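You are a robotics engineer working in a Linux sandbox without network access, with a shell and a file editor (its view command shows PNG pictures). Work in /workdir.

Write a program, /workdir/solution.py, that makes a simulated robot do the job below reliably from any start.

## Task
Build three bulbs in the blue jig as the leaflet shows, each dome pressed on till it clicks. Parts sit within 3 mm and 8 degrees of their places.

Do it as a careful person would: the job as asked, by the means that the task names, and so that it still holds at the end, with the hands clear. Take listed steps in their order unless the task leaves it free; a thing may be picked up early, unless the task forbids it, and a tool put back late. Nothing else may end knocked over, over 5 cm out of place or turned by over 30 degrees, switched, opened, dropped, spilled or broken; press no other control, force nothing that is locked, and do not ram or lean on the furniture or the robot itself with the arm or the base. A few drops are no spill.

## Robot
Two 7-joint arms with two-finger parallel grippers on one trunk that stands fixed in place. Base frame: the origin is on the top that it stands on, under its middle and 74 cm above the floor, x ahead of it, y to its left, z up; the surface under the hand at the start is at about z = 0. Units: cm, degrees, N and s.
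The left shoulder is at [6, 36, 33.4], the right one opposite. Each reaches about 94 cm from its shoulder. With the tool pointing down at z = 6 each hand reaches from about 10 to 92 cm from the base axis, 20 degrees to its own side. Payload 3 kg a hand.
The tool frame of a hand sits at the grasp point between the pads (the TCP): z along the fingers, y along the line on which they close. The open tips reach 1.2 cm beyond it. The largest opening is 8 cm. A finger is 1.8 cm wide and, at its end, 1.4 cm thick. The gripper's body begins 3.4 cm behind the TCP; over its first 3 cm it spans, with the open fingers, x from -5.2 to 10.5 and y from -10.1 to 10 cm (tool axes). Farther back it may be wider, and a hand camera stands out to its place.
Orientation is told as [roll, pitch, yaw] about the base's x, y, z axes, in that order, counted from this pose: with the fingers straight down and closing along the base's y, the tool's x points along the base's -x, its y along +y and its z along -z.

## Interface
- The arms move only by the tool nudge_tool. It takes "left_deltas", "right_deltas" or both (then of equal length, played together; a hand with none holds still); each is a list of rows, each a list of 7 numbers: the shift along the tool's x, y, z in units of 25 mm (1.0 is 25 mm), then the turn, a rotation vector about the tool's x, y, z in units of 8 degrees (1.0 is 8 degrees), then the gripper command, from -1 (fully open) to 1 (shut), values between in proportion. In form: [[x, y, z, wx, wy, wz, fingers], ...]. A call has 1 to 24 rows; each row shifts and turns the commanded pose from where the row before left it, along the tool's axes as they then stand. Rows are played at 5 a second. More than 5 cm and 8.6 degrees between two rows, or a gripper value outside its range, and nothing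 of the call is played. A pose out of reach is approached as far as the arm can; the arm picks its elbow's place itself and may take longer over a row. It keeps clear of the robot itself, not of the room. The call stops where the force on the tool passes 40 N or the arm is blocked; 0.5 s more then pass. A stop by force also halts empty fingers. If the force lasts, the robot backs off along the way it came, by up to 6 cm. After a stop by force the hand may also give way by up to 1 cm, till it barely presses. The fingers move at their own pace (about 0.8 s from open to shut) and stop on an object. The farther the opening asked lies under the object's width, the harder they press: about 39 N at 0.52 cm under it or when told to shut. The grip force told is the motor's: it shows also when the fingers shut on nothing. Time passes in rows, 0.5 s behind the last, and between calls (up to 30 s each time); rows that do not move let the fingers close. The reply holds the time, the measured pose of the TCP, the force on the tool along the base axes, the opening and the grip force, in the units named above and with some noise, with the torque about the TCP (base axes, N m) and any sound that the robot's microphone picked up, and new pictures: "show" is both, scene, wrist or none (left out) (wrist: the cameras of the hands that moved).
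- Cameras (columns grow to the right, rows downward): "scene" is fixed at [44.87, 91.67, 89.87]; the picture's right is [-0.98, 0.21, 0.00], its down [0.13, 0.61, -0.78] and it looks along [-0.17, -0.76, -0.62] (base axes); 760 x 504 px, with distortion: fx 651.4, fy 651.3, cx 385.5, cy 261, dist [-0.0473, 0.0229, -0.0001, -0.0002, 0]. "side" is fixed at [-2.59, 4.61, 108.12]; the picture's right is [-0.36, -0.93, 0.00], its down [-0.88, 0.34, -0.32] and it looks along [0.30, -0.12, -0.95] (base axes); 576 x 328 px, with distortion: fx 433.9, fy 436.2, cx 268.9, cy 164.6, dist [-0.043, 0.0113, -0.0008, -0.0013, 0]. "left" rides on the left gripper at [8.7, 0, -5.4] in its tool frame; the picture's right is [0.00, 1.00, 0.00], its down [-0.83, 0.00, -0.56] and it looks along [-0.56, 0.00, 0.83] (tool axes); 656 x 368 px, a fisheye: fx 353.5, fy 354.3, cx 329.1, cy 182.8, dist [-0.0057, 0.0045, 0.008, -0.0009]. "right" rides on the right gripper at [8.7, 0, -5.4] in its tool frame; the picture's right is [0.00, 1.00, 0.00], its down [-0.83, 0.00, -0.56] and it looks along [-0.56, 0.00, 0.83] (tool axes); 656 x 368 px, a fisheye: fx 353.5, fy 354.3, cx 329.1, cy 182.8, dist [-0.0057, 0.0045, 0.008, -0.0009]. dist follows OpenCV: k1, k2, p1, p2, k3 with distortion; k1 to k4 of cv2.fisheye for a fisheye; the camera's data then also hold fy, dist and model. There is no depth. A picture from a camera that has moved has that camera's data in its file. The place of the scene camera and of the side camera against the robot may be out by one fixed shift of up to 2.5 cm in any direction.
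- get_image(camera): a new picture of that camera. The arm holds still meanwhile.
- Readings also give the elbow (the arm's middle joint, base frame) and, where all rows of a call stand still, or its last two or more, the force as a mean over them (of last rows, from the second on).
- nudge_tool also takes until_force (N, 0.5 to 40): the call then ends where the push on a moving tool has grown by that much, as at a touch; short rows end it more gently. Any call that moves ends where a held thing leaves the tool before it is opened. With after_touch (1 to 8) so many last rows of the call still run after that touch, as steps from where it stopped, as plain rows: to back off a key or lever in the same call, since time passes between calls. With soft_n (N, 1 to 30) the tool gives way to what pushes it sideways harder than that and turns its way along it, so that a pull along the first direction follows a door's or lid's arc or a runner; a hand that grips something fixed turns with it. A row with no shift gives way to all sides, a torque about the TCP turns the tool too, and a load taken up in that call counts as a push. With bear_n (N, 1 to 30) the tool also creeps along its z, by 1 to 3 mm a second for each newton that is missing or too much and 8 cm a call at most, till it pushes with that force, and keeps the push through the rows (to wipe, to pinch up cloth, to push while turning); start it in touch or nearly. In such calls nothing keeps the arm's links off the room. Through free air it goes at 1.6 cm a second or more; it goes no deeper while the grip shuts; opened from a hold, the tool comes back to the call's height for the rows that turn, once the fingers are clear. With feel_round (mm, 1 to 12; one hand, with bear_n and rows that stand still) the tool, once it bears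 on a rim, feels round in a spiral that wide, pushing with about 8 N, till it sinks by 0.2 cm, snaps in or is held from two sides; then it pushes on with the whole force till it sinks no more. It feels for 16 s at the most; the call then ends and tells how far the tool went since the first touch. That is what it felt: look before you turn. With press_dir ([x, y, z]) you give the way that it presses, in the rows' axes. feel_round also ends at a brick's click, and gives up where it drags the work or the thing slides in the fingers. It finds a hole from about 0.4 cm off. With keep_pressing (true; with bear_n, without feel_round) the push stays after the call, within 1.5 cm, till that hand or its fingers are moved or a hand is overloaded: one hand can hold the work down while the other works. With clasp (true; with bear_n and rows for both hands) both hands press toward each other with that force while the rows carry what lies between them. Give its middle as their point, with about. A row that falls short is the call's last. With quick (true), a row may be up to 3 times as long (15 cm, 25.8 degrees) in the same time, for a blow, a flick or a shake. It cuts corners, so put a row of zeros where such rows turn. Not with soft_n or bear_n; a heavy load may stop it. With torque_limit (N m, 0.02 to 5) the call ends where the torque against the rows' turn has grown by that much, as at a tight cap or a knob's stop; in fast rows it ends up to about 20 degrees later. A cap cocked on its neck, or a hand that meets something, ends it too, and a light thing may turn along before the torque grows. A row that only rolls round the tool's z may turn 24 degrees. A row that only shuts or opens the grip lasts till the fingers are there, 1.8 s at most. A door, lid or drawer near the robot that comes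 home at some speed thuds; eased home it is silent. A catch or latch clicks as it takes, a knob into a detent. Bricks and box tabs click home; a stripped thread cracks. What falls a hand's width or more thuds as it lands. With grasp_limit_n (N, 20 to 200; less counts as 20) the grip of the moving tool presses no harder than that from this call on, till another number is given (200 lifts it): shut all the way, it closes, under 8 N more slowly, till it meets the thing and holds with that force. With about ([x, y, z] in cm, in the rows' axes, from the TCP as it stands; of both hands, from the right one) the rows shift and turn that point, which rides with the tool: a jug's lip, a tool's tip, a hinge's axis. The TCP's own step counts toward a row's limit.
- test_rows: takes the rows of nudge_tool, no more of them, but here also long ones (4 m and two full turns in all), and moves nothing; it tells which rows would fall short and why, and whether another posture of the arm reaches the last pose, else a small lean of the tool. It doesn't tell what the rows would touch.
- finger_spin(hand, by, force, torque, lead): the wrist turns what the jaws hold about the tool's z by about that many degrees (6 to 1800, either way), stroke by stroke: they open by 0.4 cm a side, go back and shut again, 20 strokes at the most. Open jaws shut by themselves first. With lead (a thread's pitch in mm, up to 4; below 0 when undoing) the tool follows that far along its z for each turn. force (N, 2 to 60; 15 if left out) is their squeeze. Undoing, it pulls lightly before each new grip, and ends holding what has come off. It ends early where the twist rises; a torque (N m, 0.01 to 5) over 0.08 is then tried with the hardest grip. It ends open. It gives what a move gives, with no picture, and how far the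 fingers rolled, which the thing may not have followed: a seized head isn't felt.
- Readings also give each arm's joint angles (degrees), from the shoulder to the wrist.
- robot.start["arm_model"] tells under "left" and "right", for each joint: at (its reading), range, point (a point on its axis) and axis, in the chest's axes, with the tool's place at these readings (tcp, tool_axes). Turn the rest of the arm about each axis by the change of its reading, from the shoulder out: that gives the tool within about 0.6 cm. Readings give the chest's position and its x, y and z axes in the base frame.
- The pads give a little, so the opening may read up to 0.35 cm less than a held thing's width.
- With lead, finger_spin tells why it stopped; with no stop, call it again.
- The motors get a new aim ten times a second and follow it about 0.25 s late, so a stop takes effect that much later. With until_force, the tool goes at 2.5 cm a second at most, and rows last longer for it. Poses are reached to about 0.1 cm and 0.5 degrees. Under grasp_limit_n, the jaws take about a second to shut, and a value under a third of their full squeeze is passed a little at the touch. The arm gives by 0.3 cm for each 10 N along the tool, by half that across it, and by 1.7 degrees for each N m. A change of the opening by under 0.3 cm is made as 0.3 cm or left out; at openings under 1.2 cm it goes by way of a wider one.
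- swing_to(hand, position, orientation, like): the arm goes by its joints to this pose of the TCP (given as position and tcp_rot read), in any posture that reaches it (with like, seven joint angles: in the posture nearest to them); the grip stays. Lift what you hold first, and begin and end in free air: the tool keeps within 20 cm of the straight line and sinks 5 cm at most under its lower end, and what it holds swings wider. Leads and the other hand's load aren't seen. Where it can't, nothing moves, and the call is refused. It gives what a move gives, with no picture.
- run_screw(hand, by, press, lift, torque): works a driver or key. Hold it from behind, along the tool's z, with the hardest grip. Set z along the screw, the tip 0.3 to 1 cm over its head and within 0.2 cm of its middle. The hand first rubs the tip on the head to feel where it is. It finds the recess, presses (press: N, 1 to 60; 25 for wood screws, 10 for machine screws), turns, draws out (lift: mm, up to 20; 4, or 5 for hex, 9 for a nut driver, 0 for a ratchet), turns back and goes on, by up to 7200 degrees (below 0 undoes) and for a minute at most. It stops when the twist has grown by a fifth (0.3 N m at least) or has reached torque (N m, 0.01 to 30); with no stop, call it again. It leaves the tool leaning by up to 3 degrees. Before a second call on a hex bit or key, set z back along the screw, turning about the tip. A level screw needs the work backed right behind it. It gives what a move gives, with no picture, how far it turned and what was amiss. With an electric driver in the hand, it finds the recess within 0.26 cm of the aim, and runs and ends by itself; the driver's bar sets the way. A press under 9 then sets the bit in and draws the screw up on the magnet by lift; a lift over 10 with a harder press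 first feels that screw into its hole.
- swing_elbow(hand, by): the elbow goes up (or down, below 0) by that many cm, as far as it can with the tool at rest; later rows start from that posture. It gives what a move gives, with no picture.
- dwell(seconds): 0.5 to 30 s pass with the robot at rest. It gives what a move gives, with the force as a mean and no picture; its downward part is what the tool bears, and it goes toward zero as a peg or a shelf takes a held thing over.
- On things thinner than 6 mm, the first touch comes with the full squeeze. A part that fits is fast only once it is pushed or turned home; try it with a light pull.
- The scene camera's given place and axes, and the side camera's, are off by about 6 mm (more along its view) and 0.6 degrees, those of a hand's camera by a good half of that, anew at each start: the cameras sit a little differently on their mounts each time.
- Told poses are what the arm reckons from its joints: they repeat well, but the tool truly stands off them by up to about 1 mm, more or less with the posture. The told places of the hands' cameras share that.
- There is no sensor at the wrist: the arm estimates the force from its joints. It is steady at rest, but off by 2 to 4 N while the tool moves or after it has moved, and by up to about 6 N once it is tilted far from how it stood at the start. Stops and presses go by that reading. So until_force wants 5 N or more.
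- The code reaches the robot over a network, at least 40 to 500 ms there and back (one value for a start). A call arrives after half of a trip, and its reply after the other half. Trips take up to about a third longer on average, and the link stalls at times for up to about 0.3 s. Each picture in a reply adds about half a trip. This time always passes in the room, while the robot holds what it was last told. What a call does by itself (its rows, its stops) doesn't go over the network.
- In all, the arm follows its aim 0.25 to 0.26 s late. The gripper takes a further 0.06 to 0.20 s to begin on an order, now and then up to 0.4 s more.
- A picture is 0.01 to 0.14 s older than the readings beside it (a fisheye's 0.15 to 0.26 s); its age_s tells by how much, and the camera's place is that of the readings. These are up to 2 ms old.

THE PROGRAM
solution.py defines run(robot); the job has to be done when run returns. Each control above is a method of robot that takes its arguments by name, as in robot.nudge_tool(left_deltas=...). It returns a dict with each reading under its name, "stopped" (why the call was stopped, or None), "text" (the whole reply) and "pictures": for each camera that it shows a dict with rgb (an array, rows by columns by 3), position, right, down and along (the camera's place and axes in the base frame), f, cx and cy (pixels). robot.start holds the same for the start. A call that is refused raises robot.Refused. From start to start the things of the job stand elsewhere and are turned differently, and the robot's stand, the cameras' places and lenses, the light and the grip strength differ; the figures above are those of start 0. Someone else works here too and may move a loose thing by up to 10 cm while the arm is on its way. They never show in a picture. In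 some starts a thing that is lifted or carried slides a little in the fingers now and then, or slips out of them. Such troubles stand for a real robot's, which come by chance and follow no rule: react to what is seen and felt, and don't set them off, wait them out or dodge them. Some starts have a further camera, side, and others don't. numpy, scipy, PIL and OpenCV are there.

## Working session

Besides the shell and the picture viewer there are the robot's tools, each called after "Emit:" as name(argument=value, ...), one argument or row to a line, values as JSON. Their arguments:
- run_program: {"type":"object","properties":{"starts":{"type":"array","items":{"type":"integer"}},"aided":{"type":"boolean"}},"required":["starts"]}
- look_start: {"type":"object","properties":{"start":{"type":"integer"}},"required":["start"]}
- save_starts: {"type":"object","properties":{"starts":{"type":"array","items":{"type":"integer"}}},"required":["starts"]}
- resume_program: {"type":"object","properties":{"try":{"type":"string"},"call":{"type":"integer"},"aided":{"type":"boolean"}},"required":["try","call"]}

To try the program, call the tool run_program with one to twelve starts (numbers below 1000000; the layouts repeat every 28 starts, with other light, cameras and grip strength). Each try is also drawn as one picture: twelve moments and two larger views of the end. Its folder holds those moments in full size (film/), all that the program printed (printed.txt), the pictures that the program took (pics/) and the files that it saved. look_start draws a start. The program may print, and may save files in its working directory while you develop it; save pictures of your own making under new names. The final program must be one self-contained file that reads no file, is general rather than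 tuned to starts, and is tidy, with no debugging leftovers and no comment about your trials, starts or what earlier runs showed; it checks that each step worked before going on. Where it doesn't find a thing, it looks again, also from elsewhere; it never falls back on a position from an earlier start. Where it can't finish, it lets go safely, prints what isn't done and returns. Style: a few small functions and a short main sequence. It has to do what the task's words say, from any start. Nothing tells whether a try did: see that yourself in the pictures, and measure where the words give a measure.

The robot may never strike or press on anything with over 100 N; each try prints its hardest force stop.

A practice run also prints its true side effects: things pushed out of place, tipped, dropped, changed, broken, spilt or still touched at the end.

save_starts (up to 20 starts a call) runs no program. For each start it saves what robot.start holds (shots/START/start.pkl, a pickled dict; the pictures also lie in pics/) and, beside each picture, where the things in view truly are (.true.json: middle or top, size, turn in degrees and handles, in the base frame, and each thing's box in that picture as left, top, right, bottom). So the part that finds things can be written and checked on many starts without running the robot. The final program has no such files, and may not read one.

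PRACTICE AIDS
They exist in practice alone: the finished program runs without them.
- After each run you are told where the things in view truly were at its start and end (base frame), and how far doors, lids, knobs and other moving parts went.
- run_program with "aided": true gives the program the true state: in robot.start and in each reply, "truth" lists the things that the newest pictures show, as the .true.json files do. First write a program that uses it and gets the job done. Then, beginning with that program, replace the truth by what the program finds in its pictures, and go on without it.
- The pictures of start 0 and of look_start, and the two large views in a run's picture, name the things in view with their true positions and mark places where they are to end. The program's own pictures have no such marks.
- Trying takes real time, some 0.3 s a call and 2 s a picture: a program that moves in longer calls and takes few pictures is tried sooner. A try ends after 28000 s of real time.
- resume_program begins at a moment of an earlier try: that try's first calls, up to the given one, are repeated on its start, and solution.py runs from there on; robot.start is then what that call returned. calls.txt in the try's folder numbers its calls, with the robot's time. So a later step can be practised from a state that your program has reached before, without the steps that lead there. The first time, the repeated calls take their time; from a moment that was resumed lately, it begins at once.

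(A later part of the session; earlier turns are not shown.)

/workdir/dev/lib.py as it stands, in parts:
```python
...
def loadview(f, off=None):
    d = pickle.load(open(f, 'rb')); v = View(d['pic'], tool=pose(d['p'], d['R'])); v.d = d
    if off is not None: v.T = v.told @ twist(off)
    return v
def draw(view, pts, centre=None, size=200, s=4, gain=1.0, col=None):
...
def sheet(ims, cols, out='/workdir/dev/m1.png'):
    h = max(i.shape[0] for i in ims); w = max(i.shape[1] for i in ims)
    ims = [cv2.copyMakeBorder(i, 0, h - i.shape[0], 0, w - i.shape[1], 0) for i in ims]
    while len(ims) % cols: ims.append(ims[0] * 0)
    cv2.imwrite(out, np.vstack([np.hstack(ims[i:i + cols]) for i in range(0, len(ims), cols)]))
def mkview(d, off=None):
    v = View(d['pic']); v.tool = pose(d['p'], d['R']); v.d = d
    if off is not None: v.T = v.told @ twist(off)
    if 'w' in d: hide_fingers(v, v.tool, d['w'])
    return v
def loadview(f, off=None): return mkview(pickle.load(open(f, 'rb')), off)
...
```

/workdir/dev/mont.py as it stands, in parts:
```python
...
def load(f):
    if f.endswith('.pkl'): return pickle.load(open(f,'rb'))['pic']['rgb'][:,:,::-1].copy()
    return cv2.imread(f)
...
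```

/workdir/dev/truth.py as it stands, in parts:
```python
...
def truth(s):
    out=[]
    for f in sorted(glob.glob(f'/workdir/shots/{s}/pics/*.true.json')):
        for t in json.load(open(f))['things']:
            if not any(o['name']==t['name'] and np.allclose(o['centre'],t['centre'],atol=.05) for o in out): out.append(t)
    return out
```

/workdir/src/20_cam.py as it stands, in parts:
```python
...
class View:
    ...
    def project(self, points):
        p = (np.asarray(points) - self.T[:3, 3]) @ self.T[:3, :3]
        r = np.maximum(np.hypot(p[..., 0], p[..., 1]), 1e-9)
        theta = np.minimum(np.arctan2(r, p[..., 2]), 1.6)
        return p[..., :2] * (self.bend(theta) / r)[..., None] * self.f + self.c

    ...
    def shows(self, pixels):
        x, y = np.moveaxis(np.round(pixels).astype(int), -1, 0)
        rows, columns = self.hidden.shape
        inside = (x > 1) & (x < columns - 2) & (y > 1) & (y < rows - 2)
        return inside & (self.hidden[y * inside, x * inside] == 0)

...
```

```bash
cd /workdir && cat src/40_arm.py src/50_edges.py src/55_shapes.py
```

```text
# ---------------------------------------------------------------- moving an arm

LOOSE_HEIGHT = 7.4      # no loose part stands higher
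TRAVEL_MARGIN = 1.5


class Stuck(Exception):
    """A step can't be done as it was planned."""


def hide_fingers(view, tool, opening):
    for section in ([(-0.25, 1.4), (1.6, 1.4), (-0.25, -1.0), (1.9, -0.5)],
                    [(0, -0.5), (1.8, -0.3), (2.9, -2.0), (2.9, -3.4), (0.6, -3.4)]):
        corners = np.array([(x, opening / 2 + y, z) for y, z in section for x in (-1.15, 1.15)])
        for side in (1, -1):
            view.hide(apply(tool, corners * [1, side, 1]))


class Arm:
    def __init__(self, robot, reading, name):
        self.robot, self.reading, self.name = robot, reading, name
        self.chain = Chain(reading['arm_model'][name], self.told('chest position'))
        self.base = self.chain.shoulder * [1, 1, 0]
        self.side = np.sign(self.base[1])
        self.camera = inv(self.tool) @ View(reading['pictures'][name]).told
        self.mount = np.eye(4)              # how the camera really sits against its told place
        self.opening = 8.0
        self.load = np.zeros((0, 4))        # balls round what the hand holds, in the tool frame
        self.other = None

    def told(self, key):
        return np.array(self.reading[key], float)

    @property
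    def tool(self):
        angles = self.told(self.name + '_tcp_rot')
        return pose(self.told(self.name + '_position'), Rotation.from_euler('xyz', angles, True).as_matrix() @ DOWN)

    @property
    def joints(self):
        return self.told(self.name + '_joint angles')

    @property
    def width(self):
        return float(self.reading[self.name + '_width'])

    def call(self, control, **arguments):
        try:
            reply = getattr(self.robot, control)(**arguments)
        except self.robot.Refused as refusal:
            raise Stuck(f'{control} was refused: {refusal}') from None
        self.reading.update(reply)
        return reply

    def nudge(self, steps, **options):
        grip = float(np.clip(1 - self.opening / 4, -1, 1))
        rows = [[float(v) for v in np.r_[step[:3] / 2.5, step[3:] / 8]] + [grip] for step in steps]
        return self.call('nudge_tool', **{self.name + '_deltas': rows}, **options)

    def move(self, T, stride=3.0, **options):
        """Goes to T in a straight line."""
        start = self.tool
        distance, angle = gap(start, T)
        n = int(np.clip(np.ceil(max(distance / stride, angle / 6)), 1, 24))
        way = [between(start, T, i / n) for i in range(n + 1)]
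        steps = [inv(a) @ b for a, b in zip(way, way[1:])]
        return self.nudge([np.r_[step[:3, 3], rotvec(step[:3, :3])] for step in steps], **options)

    def grip(self, opening, force=20):
        self.opening = opening
        self.nudge([np.zeros(6)], grasp_limit_n=force)

    def look(self):
        self.call('dwell', seconds=0.5)
        picture = self.call('get_image', camera=self.name)['pictures'][self.name]
        view = View(picture)
        view.T = view.told @ self.mount
        hide_fingers(view, self.tool, self.width)
        return view

    def hand_balls(self, opening=None, load=None):
        return np.vstack([PALM, finger_balls(self.width if opening is None else opening),
                          self.load if load is None else load])

    def all_balls(self):
        return np.vstack([self.chain.balls(self.joints)[0], carried(self.tool, self.hand_balls())])

    def leeway(self, q, hand, solids):
        """The room that each posture has to spare against the robot, and with its links against the solids."""
        links = self.chain.balls(q)
        fore = np.concatenate([links[:, LINK_BALLS[:, 0] >= 4], carried(self.chain.tool(q), hand[:-len(self.load) or None])], 1)
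        bases = [drum(pose(arm.base), 10.3, (-5, 19)) for arm in (self, self.other)]
        other = self.other.all_balls()[None]
        moving = np.concatenate([links[:, 5:], fore[:, fore[0, :, 3] > 1]], 1)
        return np.min([clearance(links[:, 7:], solids) - 2, clearance(fore, bases),
                       apart(fore, links[:, LINK_BALLS[:, 0] <= 1]) - 3,
                       apart(moving, other[:, other[0, :, 3] > 1]) - 4.5], 0)

    def posture(self, poses, hand, solids, near=None):
        """The easiest posture at the first of the poses from which the tool can pass through all, and its cost."""
        q = self.chain.postures(poses[-1], 6)
        slack, leeway = np.full(len(q), 99.0), np.full(len(q), 99.0)
        for T in poses[::-1]:
            if not len(q):
                break
            q, there = self.chain.follow(q, T)
            slack = np.minimum(slack, self.chain.slack(q))
            leeway = np.minimum(leeway, self.leeway(q, hand, solids))
            good = there & (slack > 2.5) & (leeway > 0)
            q, slack, leeway = q[good], slack[good], leeway[good]
        if not len(q):
            return None, np.inf
        cost = (np.maximum(14 - slack, 0) / 4 + np.maximum(2 - leeway, 0) + np.abs(q[:, [2, 4]]).sum(1) / 150
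                + np.abs(q - (self.joints if near is None else near)).max(1) / 200)
        return q[cost.argmin()], cost.min()

    def swing_room(self, a, b, solids, ends):
        """The room to spare on a swing from a to b. Away from the ends it also passes above all loose parts."""
        q = np.linspace(a, b, int(np.abs(b - a).max() / 1.5) + 3)
        tools = self.chain.tool(q)
        way, hand = tools[:, :3, 3], self.hand_balls()
        balls = carried(tools, hand)
        chord = np.linspace(way[0], way[-1], 30)
        if (np.linalg.norm(way[:, None] - chord, axis=2).min(1).max() > 16
                or way[:, 2].min() < min(way[0, 2], way[-1, 2]) - 3.5):
            return np.full(len(q), -np.inf)
        away = np.linalg.norm(way[:, None, :2] - ends[:, :2], axis=2).min(1) > 7
        above = (balls[..., 2] - balls[..., 3]).min(1) - LOOSE_HEIGHT * away
        return np.minimum(np.minimum(clearance(balls, solids), above) - TRAVEL_MARGIN, self.leeway(q, hand, solids))

    def route(self, goal, solids):
        """Postures that lead to the goal by clear swings."""
        ends = np.array([self.joints, goal])
        tools = self.chain.tool(ends)
        raised = [self.chain.follow(ends, pose(h * Z) @ tools, lever, 6)[0]
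                  for h, lever in ((4, 25), (9, 25), (9, 2), (17, 10), (30, 5))]
        hubs = [[q1, -25, 0, 125, 0, 80, q7] for q1 in range(-90, 91, 45) for q7 in (-100, 20)]
        middles = ends.mean(0) + grid([0], [-25, 0], [0], [-25, -50], [0], [0, 30], [0])
        nodes = np.clip(np.vstack([ends, *raised, hubs, middles]), self.chain.low + 2, self.chain.high - 2)
        nodes[:2] = ends
        places = self.chain.tool(nodes)[:, :3, 3]
        cost = 1 + np.abs(nodes[:, None] - nodes).max(2) / 90 + np.linalg.norm(places[:, None] - places, axis=2) / 25
        clear = set()
        while True:
            before = dijkstra(cost, indices=1, return_predecessors=True)[1]
            if before[0] < 0:
                raise Stuck('there is no clear way')
            path = [0]
            while path[-1] != 1:
                path.append(before[path[-1]])
            for i, j in zip(path, path[1:]):
                if (i, j) not in clear:
                    room = self.swing_room(nodes[i], nodes[j], solids, places[:2])
                    if not room.min() > min(0, room[0] if i == 0 else 0, room[-1] if j == 1 else 0) - 0.1:
                        cost[i, j] = cost[j, i] = 0
                        break
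                    clear.add((i, j))
            else:
                return nodes[path[1:]]

    def travel(self, q, solids, T=None):
        """Swings to the posture q, which has the tool at T."""
        way = self.route(q, solids)
        tools = self.chain.tool(way)
        tools[-1] = tools[-1] if T is None else T
        for posture, tool in zip(way, tools):
            angles = Rotation.from_matrix(tool[:3, :3] @ DOWN).as_euler('xyz', True)
            reply = self.call('swing_to', hand=self.name, position=tool[:3, 3].tolist(),
                              orientation=angles.tolist(), like=posture.tolist())
            if reply['stopped'] or gap(self.tool, tool)[0] > 1:
                raise Stuck(f"the {self.name} arm was stopped on its way: {reply['stopped']}")

    def park(self, solids):
        """Folds the arm away, high and to its own side."""
        q = np.array([-55, -35, 0, 135, 0, 80, 0.0])
        if np.abs(self.joints - q).max() > 10:
            self.travel(q, solids)

    def view_poses(self, point, distance, tilts):
        """Tool poses whose camera looks at the point, each with how unhandy it is."""
        outward = yaw_of(point - self.base)
        level_lean = np.degrees(np.arcsin(-self.camera[0, 2]))
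        for swivel, tilt, bearing in grid([0, -30, 30, -60, 60, -90, 90, 180], tilts, range(0, 360, 60)):
            if tilt or not bearing:
                R = turn(turn(Z, outward + bearing) @ Y, tilt) @ pointing(outward + swivel, level_lean)
                yield abs(swivel) / 90 + tilt / 15, pose(point - R @ apply(self.camera, distance * Z), R)

    def sees(self, q, T, point):
        """Whether neither arm stands in the line of sight."""
        sight = balls_of(np.linspace(apply(T, self.camera[:3, 3]), point, 12)[1:], 1.0)[None]
        others = np.vstack([self.chain.balls(q)[0, :13], self.other.all_balls()])
        bases = [drum(pose(arm.base), 6.5, (0, 15)) for arm in (self, self.other)]
        return min(apart(sight, others[None])[0], clearance(sight, bases + MAST)[0]) > 0
# ---------------------------------------------------------------- fitting outlines to pictures
# A shape is a function of the eye's place in the thing's frame. It gives the edges that can be seen
# from there as rows of [point, direction across the edge toward its brighter side].

def edge(points, tangents, brighter, eye):
    across = unit(np.cross(tangents, points - eye))
    return np.stack([points, across * np.sign((across * brighter).sum(1))[:, None]], 1)


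def hoop(radius, z, brighter, eye, n=48, centre=0.0):
    """A level circle, brighter on its outside (1) or its inside (-1)."""
    out = circle(1.0, 0.0, n)
    return edge(centre + radius * out + z * Z, out[:, [1, 0, 2]] * [-1, 1, 0], brighter * out, eye)


def line(a, b, brighter, eye, n):
    a, b = np.array(a, float), np.array(b, float)
    return edge(a + np.outer((np.arange(n) + 0.5) / n, b - a), b - a, brighter, eye)


def lathe_outline(profile, eye, n=48):
    """The outline of a bright, convex, turned thing, given its (r, z) corners from bottom to top."""
    steps = np.diff(profile, axis=0)
    normals = unit(steps[:, ::-1] * [1, -1])
    out = circle(1.0, 0.0, n)
    rest = normals[:, 1] * eye[2] - (normals * profile[:-1]).sum(1)
    facing = np.outer(normals[:, 0], out @ eye) + rest[:, None] > 0
    k, a = np.nonzero(facing[:-1] != facing[1:])
    outward = normals[k] + normals[k + 1]
    edges = [edge(profile[k + 1, :1] * out[a] + profile[k + 1, 1:] * Z, out[a][:, [1, 0, 2]] * [-1, 1, 0],
                  -outward[:, :1] * out[a] - outward[:, 1:] * Z, eye)]
    cosines = -rest / np.where(normals[:, 0] > 0, normals[:, 0] * np.hypot(*eye[:2]) + 1e-9, np.nan)
    for k in np.flatnonzero(np.abs(cosines) < 1):
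        count = max(round(np.linalg.norm(steps[k]) * n / 18), 1)
        along = profile[k] + np.outer((np.arange(count) + 0.5) / count, steps[k])
        for angle in np.arctan2(eye[1], eye[0]) + np.arccos(cosines[k]) * np.array([-1, 1]):
            plane = np.array([[np.cos(angle), np.sin(angle), 0], Z])
            edges.append(np.stack([along @ plane, np.tile(-normals[k] @ plane, (count, 1))], 1))
    return np.concatenate(edges)


def passes(edges, eye, z, centre=0.0):
    """How far from the axis the lines of sight to the edges cross the height z."""
    points = edges[:, 0]
    crossing = points + (eye - points) * ((z - points[:, 2]) / (eye[2] - points[:, 2]))[:, None]
    return np.linalg.norm((crossing - centre)[:, :2], axis=1)


def find_edges(view, image, edges, T, reach):
    """Looks for each edge within reach (pixels) of where the pose T in the camera's frame puts it.

    Gives the normal of the plane of sight through it, whether it is in view and whether it was found."""
    points, across = apply(T, edges[:, 0]), edges[:, 1] @ T[:3, :3].T
    pixel = np.linalg.norm(points, axis=1, keepdims=True) / view.f[0]
    sideways = np.cross(unit(points), across)
    offsets = np.arange(-reach - 1.5, reach + 1.6, 0.5)
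    spots = points[:, None, None] + pixel[:, None, None] * (
        offsets[:, None, None] * across[:, None, None] + np.array([[-1.0], [0], [1]]) * sideways[:, None, None])
    pixels = view.project(apply(view.T, spots))
    slope = 2 * ndimage.gaussian_filter1d(sample(image, pixels).mean(2), 1.2, 1, order=1)
    before, here, after = slope[:, 2:-4], slope[:, 3:-3], slope[:, 4:-2]
    peaks = here * (here >= before) * (here > after) * view.shows(pixels[:, 3:-3, 1])
    rows = np.arange(len(edges))
    best = (peaks * np.exp(-0.5 * (offsets[3:-3] / reach) ** 2)).argmax(1)
    a, b, c = before[rows, best], here[rows, best], after[rows, best]
    shift = offsets[3:-3][best] + np.clip(0.25 * (a - c) / np.minimum(a - 2 * b + c, -1e-6), -0.5, 0.5)
    normals = unit(np.cross(sideways, points + shift[:, None] * pixel * across))
    shown = view.shows(pixels[:, len(offsets) // 2, 1])
    return normals, shown, shown & (peaks[rows, best] > 3)


def fit_edges(sights, places, spread, reaches):
    """Fits parameters x, which are expected within spread of 0, to the pictures.

    sights lists (view, image, shape); places(x) gives the pose of each shape in its camera's frame.
    Returns x, the share of the edges in view that match, and the share of the edges in view."""
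    spread = np.array(spread, float)
    x = np.zeros(len(spread))
    for reach in reaches:
        seen = []
        for (view, image, shape), T in zip(sights, places(x)):
            edges = shape(inv(T)[:3, 3])
            normals, shown, found = find_edges(view, image, edges, T, reach)
            seen.append((edges[found, 0], normals[found] * view.f[0], shown))

        def misses(x):
            return np.concatenate([(unit(apply(T, points)) * normals).sum(1)
                                   for (points, normals, _), T in zip(seen, places(x))])

        start = misses(x)
        slopes = np.stack([(misses(x + 1e-3 * step) - start) * 1e3 for step in np.diag(spread)], 1)
        left = start
        for tolerance in np.geomspace(reach, max(reach / 5, 0.4), 4):
            weighted = slopes.T / (1 + (left / tolerance) ** 2) / 0.8 ** 2
            step = -np.linalg.solve(weighted @ slopes + np.eye(len(x)), weighted @ start + x / spread)
            left = start + slopes @ step
        x = x + step * spread
    shown = np.concatenate([s for _, _, s in seen])
    return x, (np.abs(left) < 1).sum() / max(shown.sum(), 1), shown.mean()


def fit_pose(view, shape, T, spread, reaches=(5, 3, 2), image=None, pivot=0.0):
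    """The pose near T at which the shape fits best; spread is along and about the base's axes."""
    centre = pose(apply(T, pivot * Z))
    to_camera, rest = inv(view.T) @ centre, inv(centre) @ T
    x, match, shown = fit_edges([(view, view.grey if image is None else image, shape)],
                                lambda x: [to_camera @ twist(x) @ rest], spread, reaches)
    return centre @ twist(x) @ rest, match, shown
# ---------------------------------------------------------------- what the things look like

PITCH = 8.8             # between the jig's sockets
BLUE = np.float32([-0.7, -0.3, 1.0])

BODY_PROFILE = np.array([(0, 2.2), (1.15, 2.2), (2.85, 5.6), (2.85, 6.8), (0, 6.8)])
PLATE_PROFILE = np.array([(0, 0), (2.55, 0), (2.55, 0.15), (0, 0.15)])
KNOB_PROFILE = np.array([(0, 0.15), (0.6, 0.15), (0.6, 1.4), (0, 1.4)])
DOME_PROFILE = np.array([(0, 0), (2.55, 0)] + [(2.95 * np.cos(a), 1.15 + 2.95 * np.sin(a))
                                               for a in np.radians(np.linspace(-12, 90, 18))])


def body_edges(eye):
    outline = lathe_outline(BODY_PROFILE, eye)
    return np.concatenate([outline, hoop(2.62, 6.8, 1, eye, 36)]) if eye[2] > 8.5 else outline


def plate_edges(eye):
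    disc = lathe_outline(PLATE_PROFILE, eye)
    if eye[2] < 0:
        return disc
    return np.concatenate([disc[passes(disc, eye, 1.4) > 0.7], lathe_outline(KNOB_PROFILE, eye, 24) * [[1], [-1]]])


def dome_edges(eye):
    return lathe_outline(DOME_PROFILE, eye)


def jig_outline(eye):
    """The long sides of the jig's plate, and its ends beside the clamps; blue counts as bright."""
    edges = []
    for side in (1, -1):
        z = 1.1 if eye[1] * side < 2.97 else 0.0
        edges.append(line([-12.45, side * 2.97, z], [12.45, side * 2.97, z], -side * Y, eye, 40))
        z = 1.1 if eye[0] * side < 12.45 else 0.0
        edges += [line([side * 12.45, y * 1.5, z], [side * 12.45, y * 2.9, z], -side * X, eye, 4) for y in (1, -1)]
    edges = np.concatenate(edges)
    return edges[np.min([passes(edges, eye, z, i * PITCH * X) for i in (-1, 0, 1) for z in (2, 3.1)], 0) > 2]


def jig_rings(eye):
    """The near outer and the far inner edges of the sockets' lit tops."""
    edges = []
    for centre in np.outer([-1, 0, 1], PITCH * X):
        out = circle(1.0, 0.0, 40)
        toward, unslotted = out @ unit((eye - centre) * [1, 1, 0]), np.abs(out[:, 1]) > 0.4
        edges += [hoop(1.8, 3.1, -1, eye, 40, centre)[unslotted & (toward > 0.3)],
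                  hoop(1.13, 2.88, 1, eye, 40, centre)[unslotted & (toward < -0.3)]]
    return np.concatenate(edges)
```

```bash
cd /workdir && cat dev/lib.py dev/mock.py dev/t_mock.py dev/truth.py dev/e10.py dev/t_fit.py; nproc; free -g
```

```text
import pickle, time, glob, json, sys, os
for _f in sorted(glob.glob('/workdir/src/*.py')): exec(compile(open(_f).read(), _f, 'exec'))
np.set_printoptions(precision=2, suppress=True, linewidth=200)
def loadview(f, off=None):
    d = pickle.load(open(f, 'rb')); v = View(d['pic'], tool=pose(d['p'], d['R'])); v.d = d
    if off is not None: v.T = v.told @ twist(off)
    return v
def draw(view, pts, centre=None, size=200, s=4, gain=1.0, col=None):
    im = np.clip(view.rgb[:, :, ::-1] * gain, 0, 255).astype(np.uint8)
    px = [view.project(p) if p.shape[-1] == 3 else p for p in pts]
    c = np.concatenate([p.reshape(-1, 2) for p in px]).mean(0) if centre is None else view.project(centre)
    w, h = (size, size) if np.isscalar(size) else size
    o = np.round(c - [w / 2, h / 2])
    M = np.array([[s, 0, -o[0] * s], [0, s, -o[1] * s]], float)
    im = cv2.warpAffine(im, M, (int(w * s), int(h * s)), flags=cv2.INTER_CUBIC)
    cols = [(0, 0, 255), (0, 255, 0), (255, 255, 0), (255, 0, 255), (0, 255, 255), (255, 128, 0)]
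    for i, p in enumerate(px):
        for q in p.reshape(-1, 2): cv2.circle(im, tuple(int(a) for a in np.round((q - o) * s * 4)), 4, cols[i % 6], -1, cv2.LINE_AA, 2)
    return im[::-1, ::-1].copy()
def sheet(ims, cols, out='/workdir/dev/m1.png'):
    h = max(i.shape[0] for i in ims); w = max(i.shape[1] for i in ims)
    ims = [cv2.copyMakeBorder(i, 0, h - i.shape[0], 0, w - i.shape[1], 0) for i in ims]
    while len(ims) % cols: ims.append(ims[0] * 0)
    cv2.imwrite(out, np.vstack([np.hstack(ims[i:i + cols]) for i in range(0, len(ims), cols)]))
def mkview(d, off=None):
    v = View(d['pic']); v.tool = pose(d['p'], d['R']); v.d = d
    if off is not None: v.T = v.told @ twist(off)
    if 'w' in d: hide_fingers(v, v.tool, d['w'])
    return v
def loadview(f, off=None): return mkview(pickle.load(open(f, 'rb')), off)
def show_edges(v, shape, T, size=260, s=2.5, gain=1.0, centre=None):
    e = shape(apply(inv(T), v.eye)); P = apply(T, e[:, 0]); ok = v.shows(v.project(P))
    return draw(v, [P[~ok], P[ok]], size=size, s=s, gain=gain, centre=centre)
# kinematic stand-in for the robot
class Mock:
    class Refused(Exception): pass
    def __init__(s, n):
        s.start = pickle.load(open(f'/workdir/shots/{n % 28}/start.pkl', 'rb'))
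        s.C = {h: Chain(s.start['arm_model'][h], np.array(s.start['chest position'])) for h in ('left', 'right')}
        s.q = {h: np.array(s.start[h + '_joint angles']) for h in s.C}
        s.w = {h: 8.0 for h in s.C}; s.clock = 0; s.log = []
        s.cam = {h: inv(s.C[h].tool(s.q[h])[0]) @ View(s.start['pictures'][h]).told for h in s.C}
    def reply(s, dt=1):
        s.clock += dt
        r = {'stopped': None, 'clock': s.clock, 'text': '', 'pictures': {}}
        for h in s.C:
            T = s.C[h].tool(s.q[h])[0]
            r.update({h + '_position': T[:3, 3].tolist(), h + '_tcp_rot': Rotation.from_matrix(T[:3, :3] @ DOWN).as_euler('xyz', True).tolist(),
                      h + '_joint angles': s.q[h].tolist(), h + '_width': s.w[h], h + '_ft_force': [0, 0, 0]})
        return r
    def swing_to(s, hand, position, orientation, like):
        T = pose(position, Rotation.from_euler('xyz', orientation, True).as_matrix() @ DOWN)
        q, ok = s.C[hand].follow(like, T)
        if not ok[0]: raise s.Refused('mock')
        dt = 1.3 + np.abs(q[0] - s.q[hand]).max() / 50
        s.q[hand] = q[0]; s.log.append('swing'); return s.reply(dt)
    def nudge_tool(s, left_deltas=None, right_deltas=None, **kw):
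        for h, rows in (('left', left_deltas), ('right', right_deltas)):
            if rows is None: continue
            T = s.C[h].tool(s.q[h])[0]
            for r in rows:
                r = np.array(r); assert np.linalg.norm(r[:3]) <= 2.001 and np.linalg.norm(r[3:6]) * 8 <= 8.6
                T = T @ twist(np.r_[r[:3] * 2.5, r[3:6] * 8]); s.q[h] = s.C[h].follow(s.q[h], T)[0][0]; s.w[h] = 4 - 4 * r[6]
        s.log.append('nudge'); return s.reply(0.6 + 0.2 * len(rows or left_deltas))
    def dwell(s, seconds): return s.reply(seconds)
    def get_image(s, camera):
        r = s.reply(0.1); T = s.C[camera].tool(s.q[camera])[0] @ s.cam[camera]; s.log.append('pic')
        r['pictures'] = {camera: dict(s.start['pictures'][camera], position=T[:3, 3], right=T[:3, 0], down=T[:3, 1], along=T[:3, 2])}
        return r
exec(open('/workdir/dev/lib.py').read()); exec(open('/workdir/dev/mock.py').read()); exec(open(sys.argv[1]).read())
os.chdir('/tmp')
for n in map(int, sys.argv[2:]): print('start', n); run(Mock(n))
import json,glob,numpy as np
def truth(s):
    out=[]
    for f in sorted(glob.glob(f'/workdir/shots/{s}/pics/*.true.json')):
        for t in json.load(open(f))['things']:
            if not any(o['name']==t['name'] and np.allclose(o['centre'],t['centre'],atol=.05) for o in out): out.append(t)
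    return out
import pickle, time
def survey_pose(arms, point, dist, solids):
    best=None
    for arm in arms:
        hand=arm.hand_balls()
        n=0
        for c,T in sorted(arm.view_poses(point,dist,[0,15,30]),key=lambda a:a[0]):
            if best is not None and c>best[0]: break
            if clearance(carried(T,hand),solids)<TRAVEL_MARGIN+.5: continue
            q,cost=arm.posture([T],hand,solids)
            if q is not None and arm.sees(q,T,point) and (best is None or c+cost<best[0]): best=(c+cost,arm,q,T)
    return best
def run(robot):
    np.set_printoptions(precision=1, suppress=True, linewidth=200)
    reading=dict(robot.start)
    L,R=Arm(robot,reading,'left'),Arm(robot,reading,'right'); L.other,R.other=R,L
    solids=[WALL,*MAST,level(13),box(pose(),(43,80),(-200,200),(0,27.5))]
    for a in (L,R):
        a.move(shifted(a.tool,max(36-a.tool[2,3],0)*Z))
    for a in (L,R): a.park(solids)

    shots=[]
    def shoot(point,dist):
        t=time.time(); order=[R,L] if point[1]<5 else [L,R]
        b=survey_pose(order[:1],np.array(point,float),dist,solids)
        if b is None: print('none',point); return
        c,a,q,T=b; a.other.park(solids); t1=time.time(); n=len(a.route(q,solids)); t2=time.time(); a.travel(q,solids,T)
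        pic=a.call('get_image',camera=a.name)

        shots.append(dict(pic=pic['pictures'][a.name],p=a.tool[:3,3],R=a.tool[:3,:3],arm=a.name,w=a.width,truth=pic.get('truth'),q=a.joints,qo=a.other.joints)); return shots[-1]
    s=shoot([30,-20,0],55)
    rgb=s['pic']['rgb'].astype(float); v=View(s['pic'])
    P=grid(np.arange(26,36,.5),np.arange(-80,40,.5),[1.2]); c=sample(v.rgb,v.project(P)); blue=(c[:,2]-c[:,0])/(c.sum(1)+30)
    prof=ndimage.uniform_filter(blue.reshape(20,-1),(10,48)); jy=float(P[prof.argmax(),1]); print('jig y',jy)
    pts=[(x,jy+dy,0) for dy in (-36,0,36) for x in (18,40)]
    for p in pts: shoot(list(p),42)
    pickle.dump(shots,open('shots.pkl','wb'))
exec(open('/workdir/dev/lib.py').read())
cal=np.load('dev/cal0.npy'); off=cal[11:17]
ims=[]
def T_(t): return pose([*t['centre'][:2],t['foot_top_z'][0]],turn(Z,t['yaw']))
for f,name,shape,piv in [('b_pre','bulb body',body_edges,4),('p_pre','diode plate',plate_edges,0),('m_pre','opal dome',dome_edges,1.15),('b_hover','bulb body',body_edges,4),('p_hover','diode plate',plate_edges,0),('m_hover','opal dome',dome_edges,1.15),('d_hover','bulb body',body_edges,4),('m_hover','bulb body',body_edges,4)]:
    v=loadview(f'runs/006_start0/{f}.pkl',off)
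    tr=v.d['truth']; tr=tr['things'] if isinstance(tr,dict) else tr
    t=min([t for t in tr if t['name']==name],key=lambda t:np.linalg.norm(np.array(t['centre'])-v.d['p']))
    t0=time.time(); T,m,sh=fit_pose(v,shape,T_(t),[.5,.5,.5,3,3,.01],(8,5,3,2),pivot=piv)
    print(f,name,t['centre'],t['foot_top_z'],t['tilt'],apply(T,Z*t['size'][2]/2),T[:3,3],'tilt %.1f match %.2f shown %.2f'%(tilt_of(T),m,sh),'%.3f'%(time.time()-t0))
    v.rgb[v.hidden>0]+=[30,0,0]
    ims.append(show_edges(v,shape,T,size=(300,230),s=1.6))
sheet(ims,4)
2
               total        used        free      shared  buff/cache   available
Mem:               3           0           3           0           0           3
Swap:              0           0           0
```

View /workdir/start0/pics/000_scene.png

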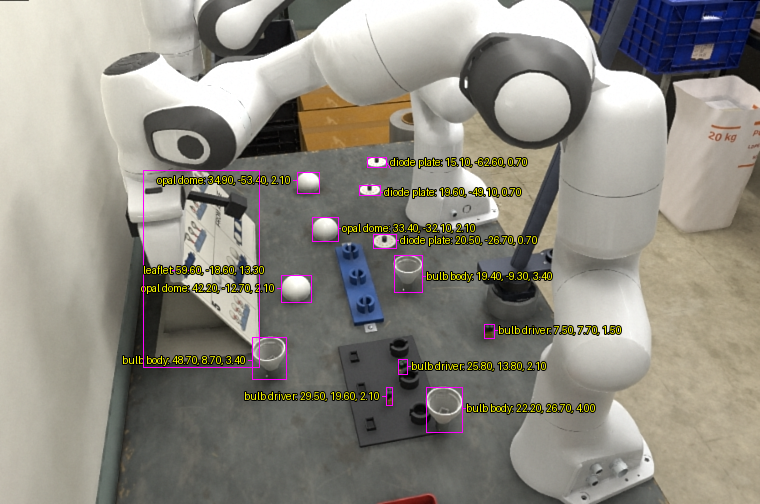

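```bash
cd /workdir && python3 dev/t_fit.py; ls runs runs/006_start0 runs/011_start28; python3 - <<'EOF'
exec(open('dev/truth.py').read())
for t in truth(0): print({k:t[k] for k in t if k!='box'})
EOF
```

```text
b_pre bulb body [19.4, -9.3, 3.4] [0.0, 6.8] 0 [19.46 -9.36  3.23] [19.51 -9.4  -0.16] tilt 1.1 match 0.98 shown 1.00 0.007
p_pre diode plate [15.1, -62.6, 0.7] [0.0, 1.4] 0 [ 15.07 -62.69   0.49] [ 15.07 -62.69  -0.21] tilt 0.1 match 0.87 shown 1.00 0.007
m_pre opal dome [34.9, -53.4, 2.1] [0.0, 4.1] 0 [ 34.89 -53.4    2.03] [ 34.89 -53.39  -0.02] tilt 0.2 match 1.00 shown 1.00 0.007
b_hover bulb body [29.1, -13.0, 7.2] [3.8, 10.7] 0 [ 29.29 -12.99   7.07] [ 29.42 -12.99   3.68] tilt 2.2 match 0.68 shown 0.45 0.008
p_hover diode plate [29.3, -13.0, 11.7] [11.0, 12.4] 0 [ 29.31 -13.01  11.54] [ 29.33 -13.    10.84] tilt 1.1 match 0.93 shown 0.41 0.007
m_hover opal dome [29.1, -13.0, 12.6] [10.6, 14.7] 0 [ 29.53 -12.99  11.98] [ 29.54 -13.03   9.93] tilt 1.1 match 0.90 shown 0.26 0.008
d_hover bulb body [29.2, -13.0, 4.6] [1.2, 8.0] 0 [ 29.22 -13.5    4.7 ] [ 29.23 -13.6    1.3 ] tilt 1.8 match 0.83 shown 0.75 0.008
m_hover bulb body [29.2, -13.0, 4.6] [1.2, 8.0] 0 [ 29.29 -13.     4.47] [ 29.39 -13.     1.07] tilt 1.6 match 0.59 shown 1.00 0.007
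runs:
003_start0
004_start0
005_start0
006_start0
007_start0
008_start0
009_start0
010_start28
010_start34
010_start39
011_start28
011_start34
011_start39
011_start41
011_start45
011_start51

runs/006_start0:
b_at.pkl
b_done.pkl
b_held.pkl
b_hover.pkl
b_pre.pkl
calls.txt
d_done.pkl
d_hover.pkl
d_in.pkl
d_open.pkl
film
film.png
m_at.pkl
m_done.pkl
m_held.pkl
m_hover.pkl
m_in.pkl
m_pr12.pkl
m_pr20.pkl
m_pr30.pkl
m_pr6.pkl
m_pre.pkl
m_set.pkl
p_at.pkl
p_done.pkl
p_held.pkl
p_hover.pkl
p_in.pkl
p_low.pkl
p_pre.pkl
pics
printed.txt
solution.py

runs/011_start28:
calls.txt
film
film.png
pics
printed.txt
shots.pkl
solution.py
{'name': 'bulb body', 'centre': [48.7, 8.7, 3.4], 'size': [5.7, 5.7, 6.8], 'yaw': -147.0, 'tilt': 0, 'foot_top_z': [0.0, 6.8]}
{'name': 'bulb driver', 'centre': [7.5, 7.7, 1.5], 'size': [1.6, 0.9, 3.0], 'yaw': -10.0, 'tilt': 0, 'foot_top_z': [0.0, 3.0]}
{'name': 'diode plate', 'centre': [20.5, -26.7, 0.7], 'size': [5.1, 5.1, 1.4], 'yaw': -174.0, 'tilt': 0, 'foot_top_z': [0.0, 1.4]}
{'name': 'bulb body', 'centre': [22.2, 26.7, 4.0], 'size': [5.7, 5.7, 6.8], 'yaw': 54.0, 'tilt': 0, 'foot_top_z': [0.6, 7.4]}
{'name': 'bulb driver', 'centre': [29.5, 19.6, 2.1], 'size': [1.6, 0.9, 3.0], 'yaw': 80.0, 'tilt': 0, 'foot_top_z': [0.6, 3.6]}
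{'name': 'diode plate', 'centre': [19.6, -49.1, 0.7], 'size': [5.1, 5.1, 1.4], 'yaw': -68.0, 'tilt': 0, 'foot_top_z': [0.0, 1.4]}
{'name': 'bulb body', 'centre': [19.4, -9.3, 3.4], 'size': [5.7, 5.7, 6.8], 'yaw': -141.0, 'tilt': 0, 'foot_top_z': [0.0, 6.8]}
{'name': 'bulb driver', 'centre': [25.8, 13.8, 2.1], 'size': [1.6, 0.9, 3.0], 'yaw': 21.0, 'tilt': 0, 'foot_top_z': [0.6, 3.6]}
{'name': 'diode plate', 'centre': [15.1, -62.6, 0.7], 'size': [5.1, 5.1, 1.4], 'yaw': 139.0, 'tilt': 0, 'foot_top_z': [0.0, 1.4]}
{'name': 'opal dome', 'centre': [33.4, -32.1, 2.1], 'size': [5.9, 5.9, 4.1], 'yaw': -107.0, 'tilt': 0, 'foot_top_z': [0.0, 4.1]}
{'name': 'opal dome', 'centre': [42.2, -12.7, 2.1], 'size': [5.9, 5.9, 4.1], 'yaw': -163.0, 'tilt': 0, 'foot_top_z': [0.0, 4.1]}
{'name': 'opal dome', 'centre': [34.9, -53.4, 2.1], 'size': [5.9, 5.9, 4.1], 'yaw': -72.0, 'tilt': 0, 'foot_top_z': [0.0, 4.1]}
{'name': 'leaflet', 'centre': [59.6, -18.6, 13.3], 'size': [42.0, 19.3, 26.5], 'yaw': -92.0, 'tilt': 0, 'foot_top_z': [0.0, 26.5]}
```

View /workdir/dev/m1.png

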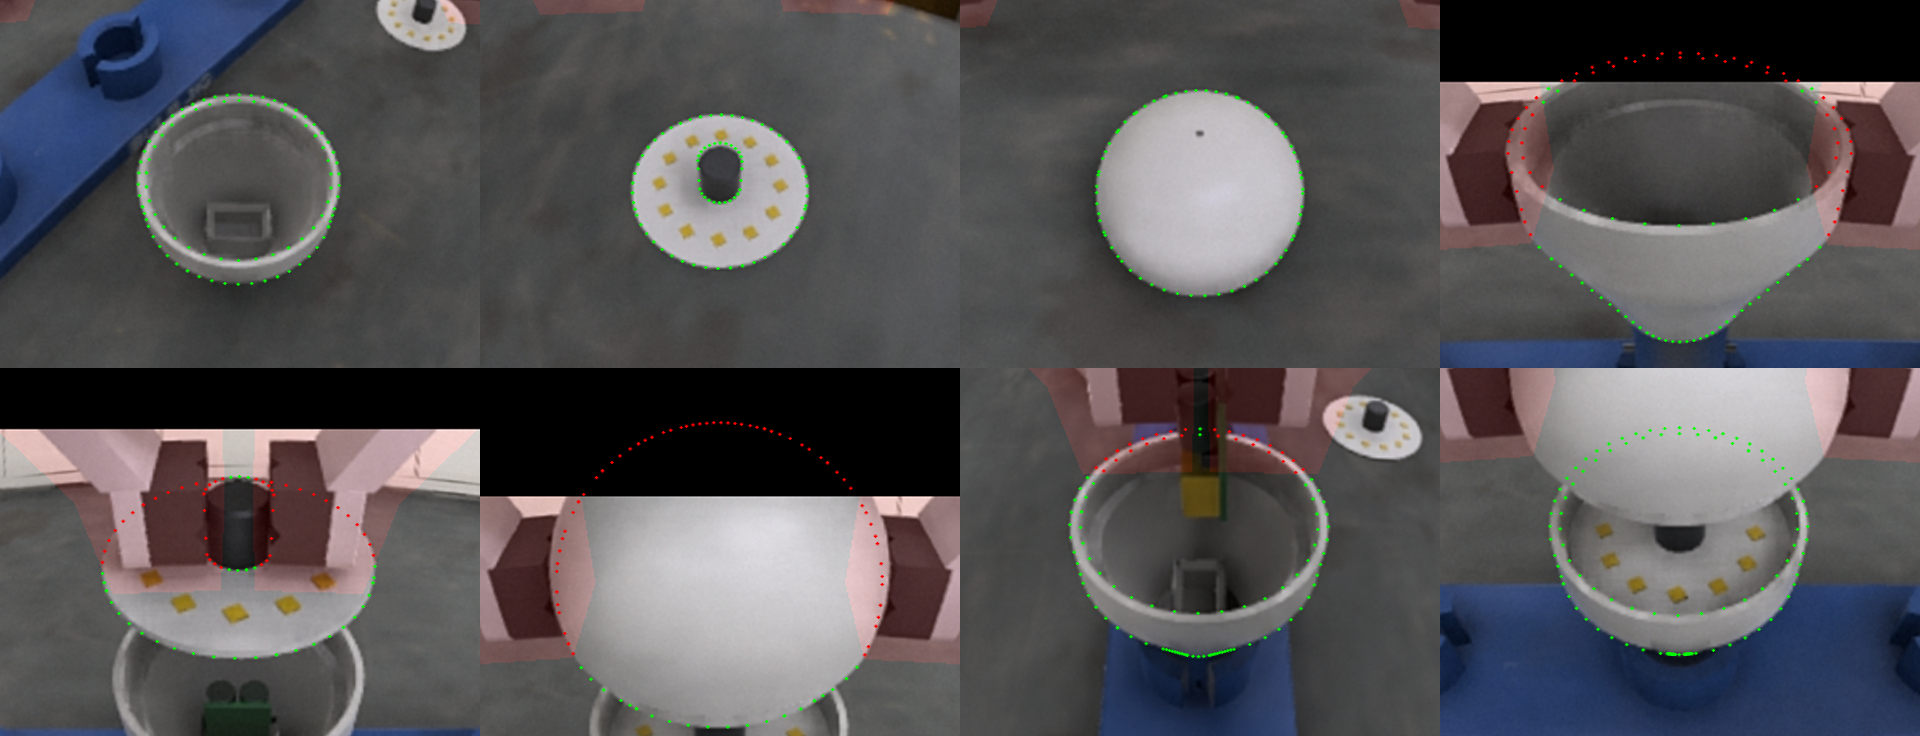

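```bash
cd /workdir && cat > /tmp/sv.py <<'EOF'
exec(open('/workdir/dev/lib.py').read())
ims=[]
for s in (39,51):
    sh=pickle.load(open(f'runs/011_start{s}/shots.pkl','rb'))
    for d in sh[:6]:
        v=mkview(d); ims.append(np.clip(v.rgb[::-1,::-1,::-1],0,255).astype(np.uint8))
sheet(ims,3,'/workdir/dev/m2.png')
EOF
python3 /tmp/sv.py
```

```text
(no output)
```

View /workdir/dev/m2.png

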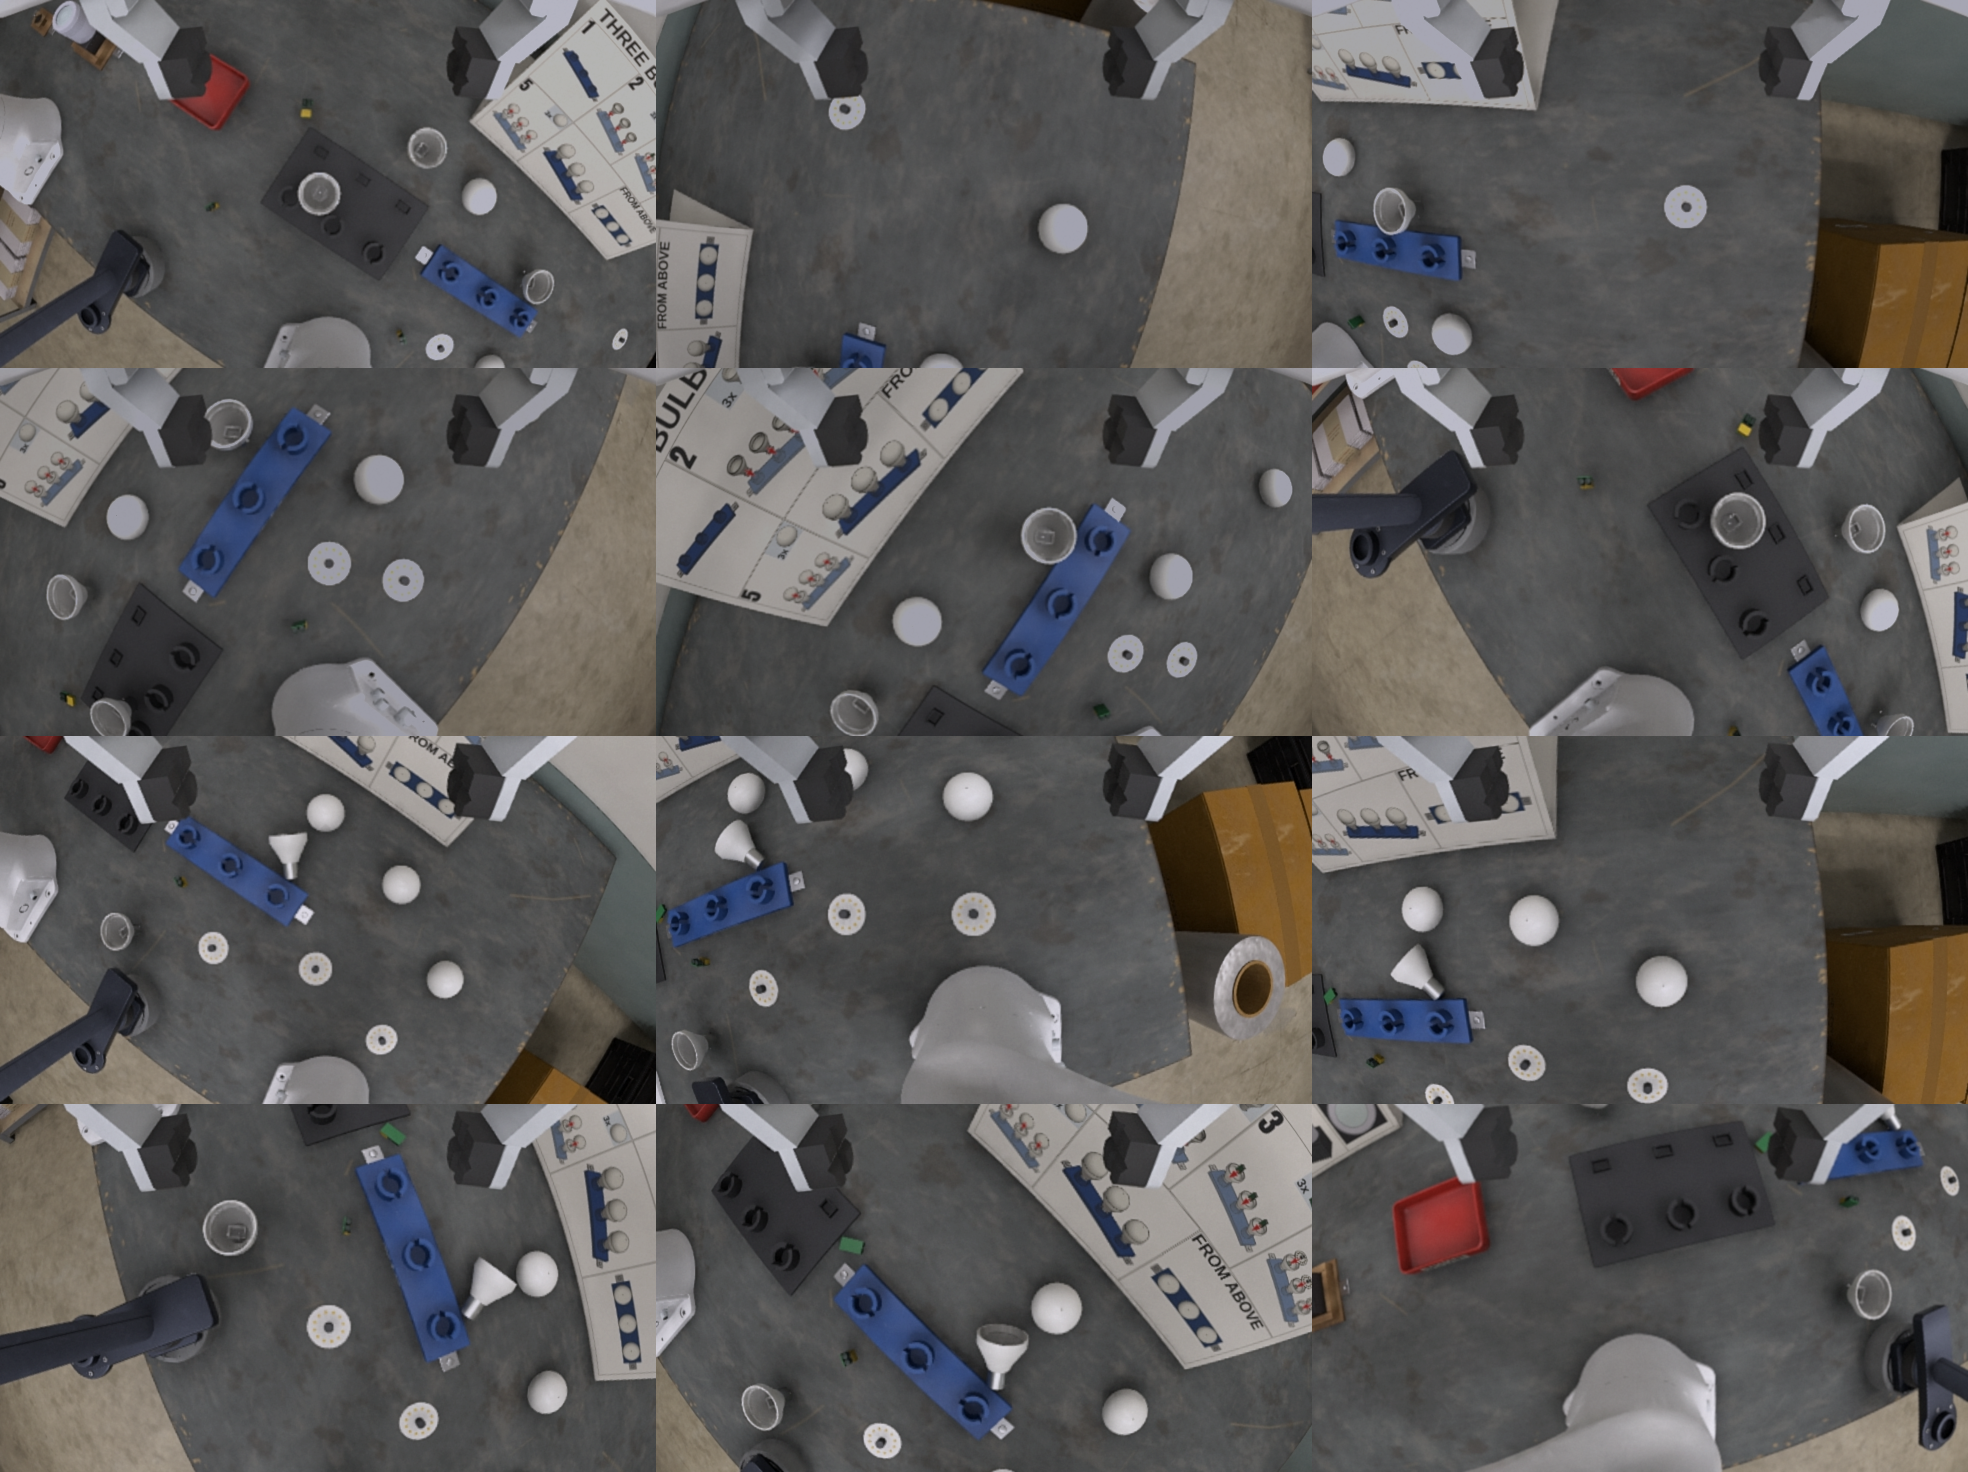

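```bash
cd /workdir && python3 - <<'EOF'
exec(open('dev/truth.py').read())
from collections import Counter
c=Counter()
for s in range(28):
    for t in truth(s):
        c[(t['name'],t['tilt'],tuple(t['foot_top_z']))]+=1
for k in sorted(c): print(k,c[k])
EOF
ls runs/003_start0 runs/004_start0 runs/005_start0 runs/007_start0 | tr '\n' ' '
cat > /tmp/dv.py <<'EOF'
exec(open('/workdir/dev/lib.py').read())
ims=[]
fs=sorted(glob.glob('runs/00[3-7]_start0/*.pkl'))
def things(d):
    tr=d.get('truth') or []
    return tr['things'] if isinstance(tr,dict) else tr
for f in fs:
    v=loadview(f)
    for t in things(v.d):
        if t['name']=='bulb driver':
            P=np.array(t['centre']); dist=np.linalg.norm(P-v.eye)
            if dist<19 and v.shows(v.project(P+[0,0,-1]))[()] or dist<12:
                ims.append(draw(v,[],centre=P,size=110,s=2,gain=1.4))
print(len(ims))
ims=ims[:18]
for s in (28,34,39,41,45,51):
    for d in pickle.load(open(f'runs/011_start{s}/shots.pkl','rb'))[1:]:
        v=mkview(d)
        for t in things(d):
            P=np.array(t['centre'])
            if t['name']=='bulb driver' and v.shows(v.project(P)) and np.linalg.norm(P-v.eye)<47: ims.append(draw(v,[],centre=P,size=44,s=5,gain=1.4))
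print(len(ims)); sheet(ims[:45],9)
EOF
python3 /tmp/dv.py
```

```text
('bulb body', 0, (0.0, 6.8)) 66
('bulb body', 0, (0.6, 7.4)) 14
('bulb body', 72, (-2.8, 6.8)) 1
('bulb body', 73, (-2.9, 6.9)) 3
('bulb driver', 0, (0.0, 3.0)) 60
('bulb driver', 0, (0.6, 3.6)) 20
('bulb driver', 90, (0.0, 0.9)) 3
('bulb driver', 90, (0.0, 1.6)) 1
('diode plate', 0, (0.0, 1.4)) 84
('frosted lens', 0, (10.5, 11.8)) 1
('leaflet', 0, (0.0, 26.5)) 28
('opal dome', 0, (0.0, 4.1)) 84
('scrap tray', 0, (0.0, 3.0)) 11
runs/003_start0: body0.pkl body1.pkl calls.txt dome0.pkl drv0.pkl drv1.pkl drv2.pkl film film.png jig0.pkl jig1.pkl leaf0.pkl leaf1.pkl leaf2.pkl leaf3.pkl leaf4.pkl leaf5.pkl leaf6.pkl pics plate0.pkl printed.txt solution.py  runs/004_start0: calls.txt film film.png fing1.pkl hand0.pkl hand1.pkl hand2.pkl hand3.pkl jl0.pkl jl1.pkl jl2.pkl jl3.pkl jl4.pkl jr0.pkl jr1.pkl jr2.pkl jr3.pkl jr4.pkl near.pkl pics printed.txt side0.pkl solution.py  runs/005_start0: b_at.pkl b_done.pkl b_held.pkl b_hover.pkl b_pre.pkl calls.txt d_at.pkl d_done.pkl d_held.pkl d_hover.pkl d_low.pkl d_pre.pkl film film.png m_at.pkl m_done.pkl m_held.pkl m_hover.pkl m_pre.pkl m_set.pkl p_at.pkl p_done.pkl p_held.pkl p_hover.pkl p_pre.pkl pics printed.txt solution.py  runs/007_start0: calls.txt film film.png pics printed.txt rb0.pkl rb1.pkl rb3.pkl solution.py 35
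47
```

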